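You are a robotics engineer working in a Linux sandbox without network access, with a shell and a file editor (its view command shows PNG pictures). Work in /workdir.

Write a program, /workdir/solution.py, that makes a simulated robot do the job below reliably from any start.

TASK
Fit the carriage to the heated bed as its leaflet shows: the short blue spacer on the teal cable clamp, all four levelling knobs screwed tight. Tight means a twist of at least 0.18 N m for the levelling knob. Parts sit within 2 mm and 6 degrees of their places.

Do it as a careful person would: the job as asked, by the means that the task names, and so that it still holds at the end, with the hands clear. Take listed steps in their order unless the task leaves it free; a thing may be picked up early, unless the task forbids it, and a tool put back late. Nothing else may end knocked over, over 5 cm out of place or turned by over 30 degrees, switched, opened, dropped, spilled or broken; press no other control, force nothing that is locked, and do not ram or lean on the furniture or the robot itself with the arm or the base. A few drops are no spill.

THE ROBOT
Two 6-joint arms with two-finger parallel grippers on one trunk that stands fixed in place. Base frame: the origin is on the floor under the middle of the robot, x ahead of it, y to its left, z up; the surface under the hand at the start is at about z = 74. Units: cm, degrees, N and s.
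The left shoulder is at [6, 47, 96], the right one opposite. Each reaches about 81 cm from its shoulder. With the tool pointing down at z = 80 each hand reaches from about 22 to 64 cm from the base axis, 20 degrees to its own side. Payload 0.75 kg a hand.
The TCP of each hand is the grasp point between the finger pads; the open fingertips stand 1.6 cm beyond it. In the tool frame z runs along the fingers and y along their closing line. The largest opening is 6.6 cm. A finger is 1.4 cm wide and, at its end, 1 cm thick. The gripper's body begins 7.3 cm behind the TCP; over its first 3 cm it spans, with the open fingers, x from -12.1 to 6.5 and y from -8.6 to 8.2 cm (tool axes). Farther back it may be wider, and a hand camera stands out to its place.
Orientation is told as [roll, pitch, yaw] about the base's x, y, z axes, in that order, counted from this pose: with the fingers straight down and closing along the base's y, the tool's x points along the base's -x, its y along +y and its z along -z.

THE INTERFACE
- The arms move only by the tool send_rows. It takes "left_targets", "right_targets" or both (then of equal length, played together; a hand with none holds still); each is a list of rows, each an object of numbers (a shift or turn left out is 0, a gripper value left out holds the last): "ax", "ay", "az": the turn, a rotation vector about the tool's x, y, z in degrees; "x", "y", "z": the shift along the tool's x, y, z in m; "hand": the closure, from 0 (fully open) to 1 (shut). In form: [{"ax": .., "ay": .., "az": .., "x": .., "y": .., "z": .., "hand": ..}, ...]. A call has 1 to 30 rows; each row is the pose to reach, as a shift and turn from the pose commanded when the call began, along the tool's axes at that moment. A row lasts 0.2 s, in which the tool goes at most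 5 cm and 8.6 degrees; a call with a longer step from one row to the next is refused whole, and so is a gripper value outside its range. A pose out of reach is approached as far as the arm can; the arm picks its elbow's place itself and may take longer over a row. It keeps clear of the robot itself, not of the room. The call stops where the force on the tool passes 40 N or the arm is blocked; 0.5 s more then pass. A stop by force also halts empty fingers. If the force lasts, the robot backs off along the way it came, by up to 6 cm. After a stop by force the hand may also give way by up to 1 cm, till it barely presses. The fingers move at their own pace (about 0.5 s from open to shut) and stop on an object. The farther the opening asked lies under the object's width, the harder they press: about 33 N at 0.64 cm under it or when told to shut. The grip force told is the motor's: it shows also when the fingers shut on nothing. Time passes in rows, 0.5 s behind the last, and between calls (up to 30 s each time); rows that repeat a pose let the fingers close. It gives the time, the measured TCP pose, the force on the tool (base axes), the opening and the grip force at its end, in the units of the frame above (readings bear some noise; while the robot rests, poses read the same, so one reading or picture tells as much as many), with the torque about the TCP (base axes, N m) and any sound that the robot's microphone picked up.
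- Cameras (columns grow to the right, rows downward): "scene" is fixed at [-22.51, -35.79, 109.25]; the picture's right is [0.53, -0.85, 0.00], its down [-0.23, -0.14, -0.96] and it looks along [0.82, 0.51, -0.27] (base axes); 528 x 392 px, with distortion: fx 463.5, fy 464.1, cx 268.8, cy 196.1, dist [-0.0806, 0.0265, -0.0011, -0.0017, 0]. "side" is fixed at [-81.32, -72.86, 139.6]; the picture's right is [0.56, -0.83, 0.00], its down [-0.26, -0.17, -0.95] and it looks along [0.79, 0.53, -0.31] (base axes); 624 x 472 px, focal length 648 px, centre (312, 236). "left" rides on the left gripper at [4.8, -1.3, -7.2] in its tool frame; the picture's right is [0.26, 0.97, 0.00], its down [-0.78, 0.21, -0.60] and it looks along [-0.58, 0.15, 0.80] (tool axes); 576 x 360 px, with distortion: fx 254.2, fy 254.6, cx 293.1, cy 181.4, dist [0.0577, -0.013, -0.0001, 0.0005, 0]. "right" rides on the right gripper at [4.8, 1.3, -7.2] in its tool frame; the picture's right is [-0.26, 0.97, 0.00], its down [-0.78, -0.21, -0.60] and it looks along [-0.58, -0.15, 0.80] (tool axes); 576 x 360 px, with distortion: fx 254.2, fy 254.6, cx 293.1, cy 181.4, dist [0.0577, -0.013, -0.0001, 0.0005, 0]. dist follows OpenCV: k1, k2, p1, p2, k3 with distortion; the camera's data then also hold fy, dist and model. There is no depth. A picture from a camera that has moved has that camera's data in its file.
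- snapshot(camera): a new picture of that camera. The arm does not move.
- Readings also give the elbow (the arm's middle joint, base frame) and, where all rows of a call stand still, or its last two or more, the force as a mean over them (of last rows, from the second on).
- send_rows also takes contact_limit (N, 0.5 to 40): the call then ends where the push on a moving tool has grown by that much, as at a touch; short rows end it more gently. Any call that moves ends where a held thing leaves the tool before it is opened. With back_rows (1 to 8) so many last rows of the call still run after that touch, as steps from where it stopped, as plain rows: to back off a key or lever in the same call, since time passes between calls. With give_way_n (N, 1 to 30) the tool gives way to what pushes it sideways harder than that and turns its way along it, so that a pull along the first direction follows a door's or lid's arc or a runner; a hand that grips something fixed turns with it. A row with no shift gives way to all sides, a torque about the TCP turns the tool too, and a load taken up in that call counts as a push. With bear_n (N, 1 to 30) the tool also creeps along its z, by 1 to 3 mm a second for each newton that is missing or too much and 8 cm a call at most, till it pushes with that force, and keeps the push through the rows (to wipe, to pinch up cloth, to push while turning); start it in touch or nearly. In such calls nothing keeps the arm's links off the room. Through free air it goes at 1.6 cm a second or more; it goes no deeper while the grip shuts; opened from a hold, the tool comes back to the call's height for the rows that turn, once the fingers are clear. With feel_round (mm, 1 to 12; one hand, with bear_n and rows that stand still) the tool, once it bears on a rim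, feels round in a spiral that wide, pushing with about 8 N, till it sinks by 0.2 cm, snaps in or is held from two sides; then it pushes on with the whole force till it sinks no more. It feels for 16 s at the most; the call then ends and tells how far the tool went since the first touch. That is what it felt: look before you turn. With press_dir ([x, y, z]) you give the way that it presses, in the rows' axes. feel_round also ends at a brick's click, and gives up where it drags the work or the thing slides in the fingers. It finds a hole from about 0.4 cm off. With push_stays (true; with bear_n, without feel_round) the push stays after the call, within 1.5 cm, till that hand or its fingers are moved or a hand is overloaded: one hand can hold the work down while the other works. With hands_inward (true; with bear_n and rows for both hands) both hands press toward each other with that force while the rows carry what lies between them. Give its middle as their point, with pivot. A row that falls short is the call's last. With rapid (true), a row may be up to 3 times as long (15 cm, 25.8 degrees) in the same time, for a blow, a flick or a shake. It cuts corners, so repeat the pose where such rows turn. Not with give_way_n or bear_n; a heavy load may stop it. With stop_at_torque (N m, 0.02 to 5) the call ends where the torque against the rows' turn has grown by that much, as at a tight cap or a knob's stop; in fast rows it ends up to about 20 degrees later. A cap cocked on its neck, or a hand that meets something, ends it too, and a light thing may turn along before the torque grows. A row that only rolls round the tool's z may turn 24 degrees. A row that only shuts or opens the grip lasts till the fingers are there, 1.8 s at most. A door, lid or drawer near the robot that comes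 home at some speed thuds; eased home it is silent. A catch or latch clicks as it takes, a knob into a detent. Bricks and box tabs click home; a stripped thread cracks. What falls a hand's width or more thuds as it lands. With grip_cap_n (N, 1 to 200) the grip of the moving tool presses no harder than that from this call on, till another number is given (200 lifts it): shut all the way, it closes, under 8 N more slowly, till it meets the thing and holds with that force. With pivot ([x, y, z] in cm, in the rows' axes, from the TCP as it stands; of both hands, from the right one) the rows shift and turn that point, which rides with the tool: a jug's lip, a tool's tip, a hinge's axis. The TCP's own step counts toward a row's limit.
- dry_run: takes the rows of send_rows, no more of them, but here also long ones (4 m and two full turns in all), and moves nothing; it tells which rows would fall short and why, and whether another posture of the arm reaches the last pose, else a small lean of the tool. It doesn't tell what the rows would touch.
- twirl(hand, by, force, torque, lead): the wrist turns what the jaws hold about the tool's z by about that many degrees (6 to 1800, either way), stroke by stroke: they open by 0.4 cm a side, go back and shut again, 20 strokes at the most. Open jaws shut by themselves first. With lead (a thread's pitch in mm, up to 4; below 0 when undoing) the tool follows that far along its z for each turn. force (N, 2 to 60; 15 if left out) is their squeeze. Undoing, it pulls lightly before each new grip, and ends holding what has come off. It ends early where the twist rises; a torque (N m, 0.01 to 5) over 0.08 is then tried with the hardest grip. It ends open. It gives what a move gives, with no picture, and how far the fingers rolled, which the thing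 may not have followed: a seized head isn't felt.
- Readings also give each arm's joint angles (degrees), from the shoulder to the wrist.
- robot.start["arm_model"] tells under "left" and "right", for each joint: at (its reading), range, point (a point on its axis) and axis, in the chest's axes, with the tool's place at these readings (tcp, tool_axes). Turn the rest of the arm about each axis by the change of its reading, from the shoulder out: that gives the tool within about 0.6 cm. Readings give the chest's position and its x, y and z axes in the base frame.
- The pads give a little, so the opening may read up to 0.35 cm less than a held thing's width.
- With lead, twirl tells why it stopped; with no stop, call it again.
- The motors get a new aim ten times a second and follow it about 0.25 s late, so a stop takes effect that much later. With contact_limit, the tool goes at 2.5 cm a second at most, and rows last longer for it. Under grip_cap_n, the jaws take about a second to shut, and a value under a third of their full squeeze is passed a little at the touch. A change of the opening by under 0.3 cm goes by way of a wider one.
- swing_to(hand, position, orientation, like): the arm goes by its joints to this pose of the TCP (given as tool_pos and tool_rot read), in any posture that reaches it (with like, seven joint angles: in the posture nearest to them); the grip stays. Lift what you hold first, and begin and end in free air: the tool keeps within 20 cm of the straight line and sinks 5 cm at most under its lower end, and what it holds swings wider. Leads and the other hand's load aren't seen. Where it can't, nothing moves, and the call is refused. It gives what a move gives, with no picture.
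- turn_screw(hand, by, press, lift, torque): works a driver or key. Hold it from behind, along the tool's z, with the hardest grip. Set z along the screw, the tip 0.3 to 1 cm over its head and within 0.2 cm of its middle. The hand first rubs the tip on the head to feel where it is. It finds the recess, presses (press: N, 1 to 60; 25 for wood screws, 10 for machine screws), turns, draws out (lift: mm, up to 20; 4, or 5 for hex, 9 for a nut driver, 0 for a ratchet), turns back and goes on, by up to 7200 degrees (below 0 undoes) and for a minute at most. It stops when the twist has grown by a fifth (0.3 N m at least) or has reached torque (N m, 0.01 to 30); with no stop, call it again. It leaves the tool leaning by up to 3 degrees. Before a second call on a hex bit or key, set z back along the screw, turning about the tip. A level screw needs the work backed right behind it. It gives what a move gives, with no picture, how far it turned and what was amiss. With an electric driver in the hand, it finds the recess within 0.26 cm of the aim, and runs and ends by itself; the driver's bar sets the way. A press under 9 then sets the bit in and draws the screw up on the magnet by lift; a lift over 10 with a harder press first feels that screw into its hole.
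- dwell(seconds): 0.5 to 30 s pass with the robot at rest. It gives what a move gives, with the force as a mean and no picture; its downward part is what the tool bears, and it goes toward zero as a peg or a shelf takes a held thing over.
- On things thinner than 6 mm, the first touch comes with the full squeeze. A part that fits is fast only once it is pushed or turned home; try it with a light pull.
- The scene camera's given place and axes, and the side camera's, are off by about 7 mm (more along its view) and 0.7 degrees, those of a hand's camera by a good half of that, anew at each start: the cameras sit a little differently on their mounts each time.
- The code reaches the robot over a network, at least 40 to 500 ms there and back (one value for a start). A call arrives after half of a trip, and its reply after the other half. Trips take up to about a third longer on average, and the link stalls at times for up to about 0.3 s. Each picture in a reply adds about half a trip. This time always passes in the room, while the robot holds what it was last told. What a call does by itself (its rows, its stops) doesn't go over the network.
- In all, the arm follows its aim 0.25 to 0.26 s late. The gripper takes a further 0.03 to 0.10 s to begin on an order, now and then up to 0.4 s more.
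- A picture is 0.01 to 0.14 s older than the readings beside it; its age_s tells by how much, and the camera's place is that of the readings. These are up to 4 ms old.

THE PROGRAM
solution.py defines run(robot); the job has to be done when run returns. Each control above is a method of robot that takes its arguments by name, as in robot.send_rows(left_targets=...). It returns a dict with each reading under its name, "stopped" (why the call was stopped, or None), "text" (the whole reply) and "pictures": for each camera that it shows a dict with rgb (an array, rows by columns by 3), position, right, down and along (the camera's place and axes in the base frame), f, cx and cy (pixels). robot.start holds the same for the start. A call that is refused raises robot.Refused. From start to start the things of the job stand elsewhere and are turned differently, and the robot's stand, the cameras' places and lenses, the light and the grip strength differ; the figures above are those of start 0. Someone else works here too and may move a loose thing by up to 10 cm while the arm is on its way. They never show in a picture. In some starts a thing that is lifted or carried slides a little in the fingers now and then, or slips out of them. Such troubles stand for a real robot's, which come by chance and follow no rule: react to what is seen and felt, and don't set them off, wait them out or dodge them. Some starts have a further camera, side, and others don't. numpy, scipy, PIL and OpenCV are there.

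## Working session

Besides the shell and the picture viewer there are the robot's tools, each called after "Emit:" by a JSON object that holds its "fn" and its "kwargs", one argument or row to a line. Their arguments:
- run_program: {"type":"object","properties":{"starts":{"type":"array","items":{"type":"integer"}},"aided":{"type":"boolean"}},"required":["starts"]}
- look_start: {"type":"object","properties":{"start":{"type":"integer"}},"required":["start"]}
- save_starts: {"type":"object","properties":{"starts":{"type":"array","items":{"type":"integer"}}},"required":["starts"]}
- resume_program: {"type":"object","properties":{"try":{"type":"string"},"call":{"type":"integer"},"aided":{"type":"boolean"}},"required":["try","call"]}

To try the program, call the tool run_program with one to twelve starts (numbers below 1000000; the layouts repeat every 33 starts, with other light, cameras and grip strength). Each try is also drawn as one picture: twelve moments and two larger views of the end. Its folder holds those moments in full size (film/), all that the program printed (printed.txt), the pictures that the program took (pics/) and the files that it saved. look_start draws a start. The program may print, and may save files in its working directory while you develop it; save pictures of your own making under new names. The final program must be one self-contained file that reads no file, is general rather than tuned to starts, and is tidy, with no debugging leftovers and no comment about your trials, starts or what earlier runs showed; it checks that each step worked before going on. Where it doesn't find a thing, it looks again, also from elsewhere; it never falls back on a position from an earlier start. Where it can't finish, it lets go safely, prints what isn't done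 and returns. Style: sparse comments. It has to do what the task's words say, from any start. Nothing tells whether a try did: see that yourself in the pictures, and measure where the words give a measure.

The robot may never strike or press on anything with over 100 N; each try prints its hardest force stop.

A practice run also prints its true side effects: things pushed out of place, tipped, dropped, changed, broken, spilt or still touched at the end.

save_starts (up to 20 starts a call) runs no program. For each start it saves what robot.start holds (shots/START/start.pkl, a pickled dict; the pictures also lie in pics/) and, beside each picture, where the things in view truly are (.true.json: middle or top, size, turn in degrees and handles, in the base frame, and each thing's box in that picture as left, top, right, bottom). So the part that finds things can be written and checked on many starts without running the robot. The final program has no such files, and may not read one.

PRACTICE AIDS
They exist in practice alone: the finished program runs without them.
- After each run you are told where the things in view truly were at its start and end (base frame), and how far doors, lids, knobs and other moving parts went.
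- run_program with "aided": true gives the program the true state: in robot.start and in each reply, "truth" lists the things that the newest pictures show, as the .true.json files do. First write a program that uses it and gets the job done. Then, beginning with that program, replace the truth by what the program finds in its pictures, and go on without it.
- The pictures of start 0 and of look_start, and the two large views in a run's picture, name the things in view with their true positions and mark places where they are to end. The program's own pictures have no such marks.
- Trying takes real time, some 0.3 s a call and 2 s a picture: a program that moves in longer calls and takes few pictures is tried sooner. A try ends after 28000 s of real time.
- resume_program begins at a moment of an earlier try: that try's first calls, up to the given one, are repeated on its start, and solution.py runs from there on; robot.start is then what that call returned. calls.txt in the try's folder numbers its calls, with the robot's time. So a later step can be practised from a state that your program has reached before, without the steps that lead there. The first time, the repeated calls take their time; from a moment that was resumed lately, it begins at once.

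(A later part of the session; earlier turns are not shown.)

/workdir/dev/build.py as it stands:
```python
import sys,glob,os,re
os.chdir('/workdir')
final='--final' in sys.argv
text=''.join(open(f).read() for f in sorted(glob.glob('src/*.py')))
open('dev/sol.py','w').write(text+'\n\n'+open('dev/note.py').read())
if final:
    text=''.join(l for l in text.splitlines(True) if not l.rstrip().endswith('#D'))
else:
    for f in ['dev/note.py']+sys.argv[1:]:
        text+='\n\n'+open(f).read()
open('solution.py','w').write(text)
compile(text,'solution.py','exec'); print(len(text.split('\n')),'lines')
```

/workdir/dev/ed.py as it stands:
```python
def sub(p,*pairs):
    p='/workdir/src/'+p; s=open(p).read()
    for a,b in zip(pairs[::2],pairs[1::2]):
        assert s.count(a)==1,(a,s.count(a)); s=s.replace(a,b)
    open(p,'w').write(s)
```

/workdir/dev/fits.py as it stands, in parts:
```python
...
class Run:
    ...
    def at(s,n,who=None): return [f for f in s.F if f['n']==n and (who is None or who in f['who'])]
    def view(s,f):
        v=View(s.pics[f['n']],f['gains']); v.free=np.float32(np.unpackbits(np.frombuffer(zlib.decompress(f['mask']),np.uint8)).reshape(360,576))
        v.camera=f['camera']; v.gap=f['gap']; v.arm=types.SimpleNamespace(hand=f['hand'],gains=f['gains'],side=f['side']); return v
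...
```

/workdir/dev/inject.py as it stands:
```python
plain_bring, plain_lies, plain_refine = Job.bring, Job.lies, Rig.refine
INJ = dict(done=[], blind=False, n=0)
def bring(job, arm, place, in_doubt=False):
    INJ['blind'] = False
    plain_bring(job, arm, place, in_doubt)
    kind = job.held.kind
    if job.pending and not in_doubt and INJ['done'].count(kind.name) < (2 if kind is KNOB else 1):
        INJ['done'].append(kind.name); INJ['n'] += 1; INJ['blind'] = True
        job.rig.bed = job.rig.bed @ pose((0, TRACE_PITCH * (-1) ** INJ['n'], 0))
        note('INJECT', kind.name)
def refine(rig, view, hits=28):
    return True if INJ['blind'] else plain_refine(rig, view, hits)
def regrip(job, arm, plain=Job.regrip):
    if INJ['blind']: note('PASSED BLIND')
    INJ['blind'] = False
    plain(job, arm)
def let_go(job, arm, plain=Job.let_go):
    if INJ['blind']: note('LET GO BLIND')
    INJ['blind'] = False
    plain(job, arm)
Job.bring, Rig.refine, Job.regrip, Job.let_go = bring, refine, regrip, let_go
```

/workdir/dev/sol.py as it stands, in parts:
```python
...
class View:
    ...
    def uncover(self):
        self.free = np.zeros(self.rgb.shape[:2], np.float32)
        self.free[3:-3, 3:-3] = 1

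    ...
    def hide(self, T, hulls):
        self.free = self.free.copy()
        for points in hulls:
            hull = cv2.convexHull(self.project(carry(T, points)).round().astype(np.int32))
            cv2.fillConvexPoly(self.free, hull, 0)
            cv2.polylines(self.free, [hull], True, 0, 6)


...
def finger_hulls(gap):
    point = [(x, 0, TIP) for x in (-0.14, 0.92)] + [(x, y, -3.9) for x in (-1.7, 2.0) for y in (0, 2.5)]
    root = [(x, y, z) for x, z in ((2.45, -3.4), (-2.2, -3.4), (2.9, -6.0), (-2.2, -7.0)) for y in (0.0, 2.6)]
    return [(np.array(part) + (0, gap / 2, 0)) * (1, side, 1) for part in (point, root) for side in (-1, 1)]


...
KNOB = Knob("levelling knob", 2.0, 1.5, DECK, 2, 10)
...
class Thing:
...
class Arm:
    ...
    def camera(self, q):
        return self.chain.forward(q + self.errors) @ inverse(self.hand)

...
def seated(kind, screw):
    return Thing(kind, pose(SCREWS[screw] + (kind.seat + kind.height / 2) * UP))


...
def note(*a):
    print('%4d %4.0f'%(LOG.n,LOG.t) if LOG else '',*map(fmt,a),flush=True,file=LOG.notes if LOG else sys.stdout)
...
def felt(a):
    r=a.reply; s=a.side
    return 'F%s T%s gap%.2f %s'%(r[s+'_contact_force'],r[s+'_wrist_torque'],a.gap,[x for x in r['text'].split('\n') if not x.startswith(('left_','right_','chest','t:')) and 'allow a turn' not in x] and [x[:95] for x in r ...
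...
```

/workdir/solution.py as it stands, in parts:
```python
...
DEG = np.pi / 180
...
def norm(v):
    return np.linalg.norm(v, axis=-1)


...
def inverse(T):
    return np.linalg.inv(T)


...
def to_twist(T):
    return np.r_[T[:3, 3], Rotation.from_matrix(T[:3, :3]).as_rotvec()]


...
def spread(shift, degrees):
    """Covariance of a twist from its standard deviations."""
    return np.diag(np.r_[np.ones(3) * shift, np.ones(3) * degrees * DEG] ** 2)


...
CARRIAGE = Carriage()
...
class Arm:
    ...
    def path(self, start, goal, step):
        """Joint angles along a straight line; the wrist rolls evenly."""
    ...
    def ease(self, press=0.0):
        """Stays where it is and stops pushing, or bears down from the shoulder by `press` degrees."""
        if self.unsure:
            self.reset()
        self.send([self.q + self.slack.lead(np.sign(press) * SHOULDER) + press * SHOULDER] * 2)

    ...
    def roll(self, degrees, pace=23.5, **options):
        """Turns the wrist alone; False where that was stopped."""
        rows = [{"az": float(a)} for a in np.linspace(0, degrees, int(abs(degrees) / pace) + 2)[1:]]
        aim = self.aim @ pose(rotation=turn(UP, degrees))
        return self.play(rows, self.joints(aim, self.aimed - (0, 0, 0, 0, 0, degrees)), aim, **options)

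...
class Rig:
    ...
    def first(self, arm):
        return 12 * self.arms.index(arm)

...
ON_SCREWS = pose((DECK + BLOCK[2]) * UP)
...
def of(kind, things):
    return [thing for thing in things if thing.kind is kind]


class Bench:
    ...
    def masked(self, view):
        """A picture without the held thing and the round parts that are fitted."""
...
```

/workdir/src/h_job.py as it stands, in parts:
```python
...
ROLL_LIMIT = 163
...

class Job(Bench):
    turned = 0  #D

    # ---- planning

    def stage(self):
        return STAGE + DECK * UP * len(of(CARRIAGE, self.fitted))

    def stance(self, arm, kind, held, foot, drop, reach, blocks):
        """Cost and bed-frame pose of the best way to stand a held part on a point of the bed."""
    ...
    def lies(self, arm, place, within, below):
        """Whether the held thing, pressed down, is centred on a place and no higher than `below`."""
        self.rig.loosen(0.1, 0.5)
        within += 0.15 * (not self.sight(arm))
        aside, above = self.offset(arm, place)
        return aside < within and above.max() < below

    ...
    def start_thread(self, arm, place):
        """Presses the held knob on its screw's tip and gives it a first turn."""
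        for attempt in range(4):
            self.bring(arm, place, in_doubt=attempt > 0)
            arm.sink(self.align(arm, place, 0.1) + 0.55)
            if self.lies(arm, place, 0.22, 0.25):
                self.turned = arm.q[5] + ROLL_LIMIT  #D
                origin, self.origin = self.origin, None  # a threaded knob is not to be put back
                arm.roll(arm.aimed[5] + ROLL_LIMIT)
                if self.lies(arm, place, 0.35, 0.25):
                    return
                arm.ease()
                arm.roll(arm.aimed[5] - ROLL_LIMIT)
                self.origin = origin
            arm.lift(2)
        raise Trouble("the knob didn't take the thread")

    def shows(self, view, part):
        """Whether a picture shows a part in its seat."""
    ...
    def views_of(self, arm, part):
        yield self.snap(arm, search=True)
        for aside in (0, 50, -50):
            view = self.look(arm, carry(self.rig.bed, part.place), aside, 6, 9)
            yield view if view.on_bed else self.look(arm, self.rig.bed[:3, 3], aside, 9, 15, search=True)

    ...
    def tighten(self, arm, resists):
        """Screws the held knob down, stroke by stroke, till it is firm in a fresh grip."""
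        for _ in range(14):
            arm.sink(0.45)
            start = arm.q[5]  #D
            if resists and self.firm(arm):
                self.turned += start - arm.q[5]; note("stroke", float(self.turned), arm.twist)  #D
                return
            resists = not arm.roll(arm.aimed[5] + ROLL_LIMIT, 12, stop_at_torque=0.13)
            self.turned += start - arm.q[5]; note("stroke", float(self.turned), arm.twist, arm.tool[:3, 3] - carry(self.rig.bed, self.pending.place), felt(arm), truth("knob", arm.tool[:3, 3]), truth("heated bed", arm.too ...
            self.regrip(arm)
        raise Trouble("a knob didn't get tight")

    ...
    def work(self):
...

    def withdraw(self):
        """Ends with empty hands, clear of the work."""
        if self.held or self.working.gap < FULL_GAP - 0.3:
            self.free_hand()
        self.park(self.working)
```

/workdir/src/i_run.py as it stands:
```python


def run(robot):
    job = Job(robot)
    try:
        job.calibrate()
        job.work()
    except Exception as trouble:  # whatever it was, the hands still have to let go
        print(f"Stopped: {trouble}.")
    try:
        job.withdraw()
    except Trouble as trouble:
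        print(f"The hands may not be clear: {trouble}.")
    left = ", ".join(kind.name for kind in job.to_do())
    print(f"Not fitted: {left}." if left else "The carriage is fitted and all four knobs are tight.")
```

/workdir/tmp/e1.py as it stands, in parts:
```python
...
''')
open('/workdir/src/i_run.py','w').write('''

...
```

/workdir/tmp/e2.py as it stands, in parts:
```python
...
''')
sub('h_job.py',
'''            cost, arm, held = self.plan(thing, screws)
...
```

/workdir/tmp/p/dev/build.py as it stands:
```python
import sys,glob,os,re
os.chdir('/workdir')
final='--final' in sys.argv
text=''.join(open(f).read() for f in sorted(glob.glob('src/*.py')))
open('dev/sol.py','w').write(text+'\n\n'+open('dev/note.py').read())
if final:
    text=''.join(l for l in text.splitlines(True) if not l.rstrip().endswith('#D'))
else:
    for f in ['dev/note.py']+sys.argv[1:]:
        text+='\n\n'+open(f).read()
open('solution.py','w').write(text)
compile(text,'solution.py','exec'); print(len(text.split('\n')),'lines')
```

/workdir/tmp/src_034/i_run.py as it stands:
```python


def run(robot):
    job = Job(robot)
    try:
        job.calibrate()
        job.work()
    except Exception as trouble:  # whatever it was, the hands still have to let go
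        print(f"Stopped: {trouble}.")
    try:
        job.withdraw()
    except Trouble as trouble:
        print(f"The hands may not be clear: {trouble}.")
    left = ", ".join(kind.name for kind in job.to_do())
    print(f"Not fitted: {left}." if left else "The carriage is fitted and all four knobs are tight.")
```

```bash
cd /workdir && python3 - <<'EOF'
import sys; sys.path.insert(0,'dev')
from ed import sub
sub('h_job.py',
'''class Job(Bench):
''','''def wind(arm, roll):
    """Turns the held knob till the wrist is at this angle; False where it meets resistance first."""
    return arm.roll(arm.aimed[5] - roll, 12, stop_at_torque=0.13)


class Job(Bench):
''',
'''                arm.roll(arm.aimed[5] + ROLL_LIMIT)
                if self.lies(arm, place, 0.35, 0.25):
                    return
                arm.ease()
                arm.roll(arm.aimed[5] - ROLL_LIMIT)
''','''                if wind(arm, -ROLL_LIMIT) and self.lies(arm, place, 0.35, 0.25):
                    return
                note("UNWIND", felt(arm))  #D
                arm.ease()
                wind(arm, ROLL_LIMIT)
''',
"resists = not arm.roll(arm.aimed[5] + ROLL_LIMIT, 12, stop_at_torque=0.13)","resists = not wind(arm, -ROLL_LIMIT)",
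'''    def withdraw(self):
''','''    def check_over(self):
        """Looks whether the carriage has stayed on its screws through the tightening."""
        carriage = of(CARRIAGE, self.fitted)[0]
        views = self.views_of(self.working, carriage)
        carriage.tight = any(self.shows(self.masked(view), carriage) for view in views)

    def withdraw(self):
''')
sub('i_run.py','''        job.work()
''','''        job.work()
        job.check_over()
''')
EOF
python3 dev/build.py dev/inject.py dev/main.py && cp solution.py tmp/dev_041.py && cp tmp/final_034.py solution.py
cat > tmp/v3.py <<'EOF'
import sys; sys.path.insert(0,'dev')
from fits import *
for name,frm in (('039_start2022',355),('039_start2028',560),('038_start2022',560)):
    R=Run(name); out=[]
    for n in sorted({f['n'] for f in R.F if 'refine' in f['who'] and f['n']>frm and ('confirm' in f['who'] or 'look' in f['who'] or 'find_bed' in f['who'])}):
        f=max(R.at(n,'refine'),key=lambda f:2*f['hits']-f['marks'][3].sum()); v=R.view(f)
        if f['share']<.55 or f['hits']<28: continue
        fit=CARRIAGE.fit(v,f['pose'],ON_SCREWS,spread(.2,2)); d=to_twist(inverse(ON_SCREWS)@fit.pose)
        out.append('%d:%d/%.2f d%.2f y%.1f'%(n,fit.hits,fit.share,norm(d[:3]),d[5]/DEG))
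    print(name,*out,sep=' | ')
EOF
python3 tmp/v3.py
```

```text
2127 lines
039_start2022 | 369:87/0.80 d0.45 y3.0 | 377:206/0.89 d0.16 y-0.6 | 379:209/0.90 d0.14 y-0.7 | 479:55/0.98 d0.54 y3.1 | 498:142/0.80 d0.52 y3.2 | 617:17/1.00 d0.47 y3.3 | 637:88/0.83 d0.91 y3.6 | 657:184/0.85 d0.02 y-0.2 | 763:115/0.85 d0.52 y3.0
039_start2028 | 590:61/0.84 d0.18 y0.2 | 603:33/0.94 d0.00 y0.1 | 619:90/0.81 d0.08 y-0.2 | 632:121/0.79 d0.09 y-0.2 | 635:206/0.97 d0.11 y0.1 | 742:105/0.84 d0.38 y0.1
038_start2022 | 578:103/0.67 d0.20 y0.1 | 581:192/0.85 d0.17 y0.0 | 703:113/0.77 d0.06 y0.0
```

```bash
cd /workdir && python3 - <<'EOF'
import sys; sys.path.insert(0,'dev')
from ed import sub
sub('h_job.py',
'''        """Looks whether the carriage has stayed on its screws through the tightening."""
        carriage = of(CARRIAGE, self.fitted)[0]
        views = self.views_of(self.working, carriage)
        carriage.tight = any(self.shows(self.masked(view), carriage) for view in views)
''','''        """Looks whether the carriage still lies true under the knobs."""
        def agree(view):
            knobs = sum(self.shows(view, knob) for knob in of(KNOB, self.fitted))
            note("CHECK", knobs, self.shows(self.masked(view), carriage))  #D
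            return knobs > 1 and self.shows(self.masked(view), carriage)

        carriage = of(CARRIAGE, self.fitted)[0]
        carriage.tight = any(agree(view) for view in self.views_of(self.working, carriage))
''')
EOF
python3 dev/build.py dev/inject.py dev/main.py && cp solution.py tmp/dev_041.py && cp tmp/final_034.py solution.py
cat > tmp/v3.py <<'EOF'
import sys; sys.path.insert(0,'dev')
from fits import *
import sol; sol.note=lambda *a:None
for name,frm in (('039_start2022',480),('039_start2028',560),('038_start2022',560),('039_start1055',560)):
    R=Run(name); out=[]
    for n in sorted({f['n'] for f in R.F if 'refine' in f['who'] and f['n']>frm and ('confirm' in f['who'] or 'look' in f['who'] or 'find_bed' in f['who'] or 'slide' in f['who'])}):
        f=max(R.at(n,'refine'),key=lambda f:2*f['hits']-f['marks'][3].sum()); m=R.view(f); v=copy.copy(m); v.uncover(); v.hide(f['hand'],finger_hulls(f['gap']))
        if f['share']<.55 or f['hits']<28: continue
        job=types.SimpleNamespace(rig=types.SimpleNamespace(bed=v.camera@f['pose'])); v.on_bed=m.on_bed=True
        ks=[seated(KNOB,k) for k in range(4)]
        for k in ks: k.tight=True
        out.append('%d: car %d knobs %d'%(n,Job.shows(job,m,Thing(CARRIAGE,ON_SCREWS)),sum(Job.shows(job,v,k) for k in ks)))
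    print(name,*out,sep=' | ')
EOF
python3 tmp/v3.py; cp tmp/dev_041.py solution.py
```

```text
2131 lines
039_start2022 | 498: car 0 knobs 1 | 617: car 0 knobs 2 | 637: car 0 knobs 1 | 657: car 1 knobs 0 | 763: car 0 knobs 3
039_start2028 | 590: car 1 knobs 3 | 593: car 1 knobs 2 | 601: car 0 knobs 2 | 603: car 1 knobs 0 | 619: car 1 knobs 1 | 632: car 1 knobs 2 | 635: car 1 knobs 3 | 742: car 1 knobs 3 | 746: car 0 knobs 3 | 755: car 1 knobs 2
038_start2022 | 578: car 0 knobs 2 | 581: car 1 knobs 3 | 703: car 1 knobs 3
039_start1055 | 581: car 1 knobs 2 | 585: car 0 knobs 0 | 587: car 1 knobs 0 | 605: car 1 knobs 2 | 608: car 1 knobs 3 | 717: car 1 knobs 3
```

Emit:
{"fn": "run_program", "kwargs": {
  "starts": [2022,2014,2041],
  "aided": true
}}

```text
start 2022: the program ran to its end; ended at 1827 s after 816 calls; force stops 0; side effects: none; picture: runs/041_start2022/film.png
truly, at the start (base frame, cm): tall spacer middle [34.7, 11.7, 75.7], turned 169.0 degrees; tall spacer middle [54.4, 5.5, 75.7], turned 27.0 degrees; tall spacer middle [52.2, 18.6, 75.7], turned -179.0 degrees; short spacer middle [26.5, 33.7, 74.6], turned -177.0 degrees; bed carriage middle [40.6, -24.7, 76.8], turned 21.0 degrees; levelling knob middle [55.2, 31.4, 75.5], turned 31.0 degrees; levelling knob middle [46.8, 25.8, 75.5], turned -92.0 degrees; levelling knob middle [36.6, 33.3, 75.5], turned 127.0 degrees; levelling knob middle [67.2, 27.0, 74.8], turned -172.0 degrees; heated bed middle [41.9, 0.5, 76.5], turned -90.0 degrees; heated bed kit board middle [44.0, 0.5, 74.9], turned -90.0 degrees; heated bed leaflet middle [76.8, -3.4, 87.3], turned -84.0 degrees
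truly, at the end (base frame, cm): tall spacer middle [36.3, 7.3, 76.2], turned -1.0 degrees; tall spacer middle [36.4, -7.1, 76.2], turned -50.0 degrees; tall spacer middle [48.4, -7.0, 76.2], turned -169.0 degrees; short spacer middle [48.2, 7.4, 76.5], turned -110.0 degrees; bed carriage middle [42.3, 0.1, 78.2], turned -90.0 degrees; levelling knob middle [36.4, -7.0, 78.2], turned 129.0 degrees; levelling knob middle [36.3, 7.4, 78.2], turned 47.0 degrees; levelling knob middle [48.3, 7.4, 78.2], turned -128.0 degrees; levelling knob middle [48.4, -7.0, 78.2], turned -52.0 degrees; heated bed middle [42.7, 0.2, 76.5], turned -90.0 degrees; heated bed kit board middle [44.2, 0.5, 74.9], turned -90.0 degrees
Trying again: a short spacer isn't in its place.
The carriage is fitted and all four knobs are tight.

start 2014: the program ran to its end; ended at 2042 s after 814 calls; force stops 0; side effects: none; picture: runs/041_start2014/film.png
truly, at the start (base frame, cm): tall spacer middle [26.1, 26.7, 74.8], turned -89.0 degrees; tall spacer middle [53.7, -2.4, 75.7], turned -128.0 degrees; tall spacer middle [57.1, -5.4, 75.7], turned -86.0 degrees; short spacer middle [50.6, 23.9, 75.4], turned -66.0 degrees; bed carriage middle [42.6, -30.8, 76.3], turned 157.0 degrees; levelling knob middle [40.7, 17.6, 75.5], turned -63.0 degrees; levelling knob middle [42.8, 30.6, 75.5], turned 179.0 degrees; levelling knob middle [27.0, 17.7, 74.9], turned -167.0 degrees; levelling knob middle [58.4, 5.6, 75.5], turned 16.0 degrees; heated bed middle [41.9, 0.5, 76.5], turned -90.0 degrees; heated bed kit board middle [44.0, 0.5, 74.9], turned -90.0 degrees
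truly, at the end (base frame, cm): tall spacer middle [36.4, 8.1, 76.2], turned 78.0 degrees; tall spacer middle [35.8, -6.3, 76.2], turned 66.0 degrees; tall spacer middle [47.7, -6.9, 76.2], turned -156.0 degrees; short spacer middle [48.4, 7.5, 76.5], turned -149.0 degrees; bed carriage middle [42.1, 0.6, 78.2], turned -92.0 degrees; levelling knob middle [48.4, 7.5, 78.2], turned 37.0 degrees; levelling knob middle [35.8, -6.3, 78.2], turned -82.0 degrees; levelling knob middle [36.4, 8.1, 78.2], turned 40.0 degrees; levelling knob middle [47.8, -6.9, 78.2], turned 13.0 degrees; heated bed middle [42.5, 0.6, 76.5], turned -93.0 degrees; heated bed kit board middle [44.2, 0.5, 74.9], turned -90.0 degrees
The carriage is fitted and all four knobs are tight.

start 2041: the program ran to its end; ended at 1739 s after 783 calls; force stops 0; side effects: none; picture: runs/041_start2041/film.png
truly, at the start (base frame, cm): tall spacer middle [35.9, 32.6, 75.7], turned -68.0 degrees; tall spacer middle [30.6, 14.7, 75.7], turned 163.0 degrees; tall spacer middle [34.0, 15.8, 75.7], turned 127.0 degrees; short spacer middle [29.9, 22.3, 75.4], turned 0.0 degrees; bed carriage middle [45.7, -29.8, 76.4], turned 104.0 degrees; levelling knob middle [55.3, 30.4, 75.5], turned -100.0 degrees; levelling knob middle [59.1, 10.8, 75.5], turned 121.0 degrees; levelling knob middle [58.9, 0.2, 75.5], turned 120.0 degrees; levelling knob middle [45.9, 23.7, 75.5], turned -11.0 degrees; heated bed middle [41.9, 0.5, 76.5], turned -90.0 degrees; heated bed kit board middle [44.0, 0.5, 74.9], turned -90.0 degrees
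truly, at the end (base frame, cm): tall spacer middle [48.3, -6.9, 76.2], turned -57.0 degrees; tall spacer middle [36.3, -7.0, 76.2], turned 86.0 degrees; tall spacer middle [36.2, 7.5, 76.2], turned -36.0 degrees; short spacer middle [48.2, 7.5, 76.5], turned -50.0 degrees; bed carriage middle [42.2, 0.2, 78.2], turned -90.0 degrees; levelling knob middle [48.2, 7.5, 78.2], turned 2.0 degrees; levelling knob middle [36.3, -7.0, 78.2], turned 164.0 degrees; levelling knob middle [48.3, -6.9, 78.2], turned -82.0 degrees; levelling knob middle [36.2, 7.4, 78.2], turned -174.0 degrees; heated bed middle [42.7, 0.3, 76.5], turned -90.0 degrees; heated bed kit board middle [44.2, 0.5, 74.9], turned -90.0 degrees
Trying again: the tall spacer is no longer there.
Trying again: the left arm was stopped: stopped in row 17 (left hand): the held thing left the tool; the commanded pose is now the measured one.
The carriage is fitted and all four knobs are tight.
```

```bash
cd /workdir && cp tmp/final_034.py solution.py && for d in runs/041_*; do echo $d; grep -E "INJECT lev|UNWIND|found|BLIND|TROUBLE|FAILED|CHECK " $d/notes.txt | awk '$1>220' | sed -E 's/ z\[[^]]*\]//' | cut -c1-170; done
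```

```text
runs/041_start2014
 263  674    found <[41.69  0.55 75.47] y-1> 89 1 91 TRUE [41.9, 0.6, 76.5] y-91 t0
 321  821 INJECT levelling knob
 327  838 UNWIND F[-1.6, 3.0, 9.5] T[-0.29, -0.14, 0.03] gap3.69 
 333  855    found <[41.5   0.82 75.46] y-1> 128 20 165 TRUE [41.9, 0.7, 76.5] y-91 t0
 440 1122 INJECT levelling knob
 446 1138 UNWIND F[-3.3, 0.9, 10.2] T[0.24, 0.27, 0.12] gap3.80 
 452 1156    found <[41.38  0.49 75.44] y-1> 124 17 154 TRUE [41.9, 0.5, 76.5] y-91 t0
 809 2029 CHECK 3 True
runs/041_start2022
 243  508    found <[41.65  0.39 75.33] y-0> 111 3 114 TRUE [41.8, 0.5, 76.5] y-90 t0
 286  604    found <[41.74  0.36 75.35] y0> 92 1 94 TRUE [41.9, 0.5, 76.5] y-90 t0
 317  677 INJECT levelling knob
 323  693 UNWIND F[-0.7, 2.7, 6.1] T[-0.34, -0.09, 0.06] gap3.79 
 329  710    found <[41.51  0.42 75.35] y-0> 149 13 176 TRUE [41.8, 0.5, 76.5] y-90 t0
 438  966 INJECT levelling knob
 444  980 UNWIND F[3.1, -4.3, 8.5] T[0.26, 0.16, 0.11] gap3.68 
 450  996    found <[41.55 -0.08 75.38] y1> 141 4 154 TRUE [41.9, 0.2, 76.5] y-89 t0
 811 1815 CHECK 3 True
runs/041_start2041
 248  526 TROUBLE the left arm was stopped: stopped in row 17 (left hand): the held thing left the tool; the commanded pose is now the measured one
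 278  587 INJECT levelling knob
 286  606 UNWIND F[8.3, -9.8, 11.4] T[0.18, 0.08, 0.01] gap3.75 
 292  623    found <[41.55  0.68 75.39] y0> 150 21 183 TRUE [41.9, 0.5, 76.5] y-90 t0
 403  875 INJECT levelling knob
 409  890 UNWIND F[-5.2, 3.5, 5.4] T[0.18, 0.18, 0.07] gap3.72 
 415  907    found <[41.53  0.31 75.4 ] y1> 151 6 185 TRUE [42.0, 0.2, 76.5] y-90 t0
 778 1728 CHECK 3 True
```

```bash
cd /workdir && awk '/INJECT short/{c=1} c&&n++<24' runs/041_start2022/notes.txt | sed -E 's/ z\[[^]]*\]//g; s/TRUE \[[^]]*\] y-[0-9]+ t0$//' | cut -c1-185
```

```text
 150  304 INJECT short spacer
 152  307    offset [ 0.05 -0.11  0.36] 0.12  held [0.36 0.04 1.44] -3.26 26 0.84 bed 141 0.90 F [-0.2 -0.6  3. ] TRUE [47.5, 8.4, 79.4] y15 t1 
 154  311    offset [0.02 0.02 0.69] 0.03  held [0.41 0.02 1.33] -4.23 23 0.74 bed 141 0.90 F [ 2.9 -1.9  3.3] TRUE [47.5, 8.5, 79.6] y14 t7 
 156  314    offset [ 0.12 -0.13 -0.18] 0.18  held [0.42 0.02 1.32] -4.96 23 0.74 bed 141 0.90 F [ 1.5  0.8 12.1] TRUE [47.6, 8.4, 78.7] y14 t7 
 158  332 reset [ 0.03 -0.05  0.1   0.01 -0.06 -0.17] F[-0.7, 1.3, 7.8] T[-0.07, 0.03, 0.0] gap1.48 
 159  332    offset [ 0.52 -0.32 -0.39] 0.61  held [0.35 0.04 1.47] -2.50 23 0.72 bed 141 0.90 F [-0.7  1.3  7.8] TRUE [48.1, 8.2, 78.7] y15 t7 
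 160  334 AFRESH <[41.72  1.23 75.3 ] y0>
 163  340    found <[41.73  0.46 75.3 ] y-0> 86 2 90 
 168  352    offset [-0.01  0.01  0.49] 0.02  held [0.24 0.05 1.68] 0.59 25 0.78 bed 146 0.93 F [ 0.1 -1.2  3.1] TRUE [47.7, 7.8, 79.8] y19 t10 
 170  356    offset [ 0.11 -0.06 -0.46] 0.12  held [0.31 0.03 1.52] -1.34 25 0.78 bed 132 0.90 F [ 4.6 -2.9  6.5] TRUE [47.7, 7.7, 78.6] y19 t10 
 174  360 confirm True short spacer [0. 0. 0.] 0.00 0 0.00 TRUE [54.4, 4.8, 75.6] y61 t90 
 177  368 confirm True short spacer [0. 0. 0.] 0.00 0 0.00 TRUE [54.4, 4.8, 75.6] y61 t90 
 179  372 confirm True short spacer [0. 0. 0.] 0.00 0 0.00 TRUE [54.4, 4.8, 75.6] y61 t90 
 182  379 confirm True short spacer [0. 0. 0.] 0.00 0 0.00 TRUE [54.4, 4.8, 75.6] y61 t90 
 182  379 TROUBLE a short spacer isn't in its place
 187  386 CHECKPOINT short spacer
 195  398   loose levelling knob [-5.12 32.94  0.27] 24.83
 195  398   loose levelling knob [ 5.06 25.34  0.27] 24.57
 195  398   loose levelling knob [13.64 31.09  0.27] 26.64
 195  398   loose levelling knob [25.08 26.3   0.32] 30.17
 195  398   loose carriage [ -1.05 -25.31   1.86] 99
 195  398   loose short spacer [12.88  4.42  0.34] 28.96
 199  406    wider 73 9 87 -> 79 1 85 [-0.02 -0.13 -0.17  0.12  0.16  0.13]
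 199  406 inspect short spacer <[54.69  4.73 75.77] y149> [0.58 0.95 0.61 0.64 0.6  0.84 0.95] TRUE [54.4, 4.8, 75.6] y61 t90
```

```bash
cd /workdir && python3 dev/build.py --final && cp solution.py tmp/final_042.py && python3 tmp/unused.py; awk 'length>120' solution.py | wc -l; grep -n -E "note\(|open\(|pickle|truth|#D" solution.py; diff tmp/final_034.py solution.py | grep '^>' | cut -c1-130; python3 -c "print([ (s,s%33) for s in range(3003,3006)])"
```

```text
1992 lines
never read: [('run', 1978), ('__init__', 124), ('_', 419)]
undefined: []
side_test 573 {'outside'}
measure 365 {'reach'}
grip 463 {'lean'}
0
> def worth(fit):
>     """A bed fit's merit, less a toll for leaving the guess: the heater's tracks look alike a pitch apart."""
>     return fit.merit - 25 * min(norm(fit.twist[:2]), TRACE_PITCH)
> 
> 
>     """The best of a few fits, begun at and around the guess."""
>     return max(fits, key=worth)
>             if other.merit > 35 and worth(other) > 1.15 * worth(fit):
> def wind(arm, roll):
>     """Turns the held knob till the wrist is at this angle; False where it meets resistance first."""
>     return arm.roll(arm.aimed[5] - roll, 12, stop_at_torque=0.13)
> 
> 
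>     def bring(self, arm, place, in_doubt=False):
>         """Carries the held thing over a place; in doubt, by way of a fresh look at the whole bed."""
>         if in_doubt:
>             self.rig.loosen(0.4, 1)
>         self.travel(arm, shifted(self.tool_for(place), 2.3 * UP), rest=0)
>         arm.approach(shifted(self.tool_for(place), 1.3 * UP))
>         if not self.sight(arm) and not in_doubt:
>             self.bring(arm, place, in_doubt=True)
>         for attempt in range(3):
>             self.bring(arm, place, in_doubt=attempt > 0)
>         for attempt in range(4):
>             self.bring(arm, place, in_doubt=attempt > 0)
>                 if wind(arm, -ROLL_LIMIT) and self.lies(arm, place, 0.35, 0.25):
>                 wind(arm, ROLL_LIMIT)
>             resists = not wind(arm, -ROLL_LIMIT)
>     def check_over(self):
>         """Looks whether the carriage still lies true under the knobs."""
>         def agree(view):
>             knobs = sum(self.shows(view, knob) for knob in of(KNOB, self.fitted))
>             return knobs > 1 and self.shows(self.masked(view), carriage)
> 
>         carriage = of(CARRIAGE, self.fitted)[0]
>         carriage.tight = any(agree(view) for view in self.views_of(self.working, carriage))
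> 
>         job.check_over()
[(3003, 0), (3004, 1), (3005, 2)]
```

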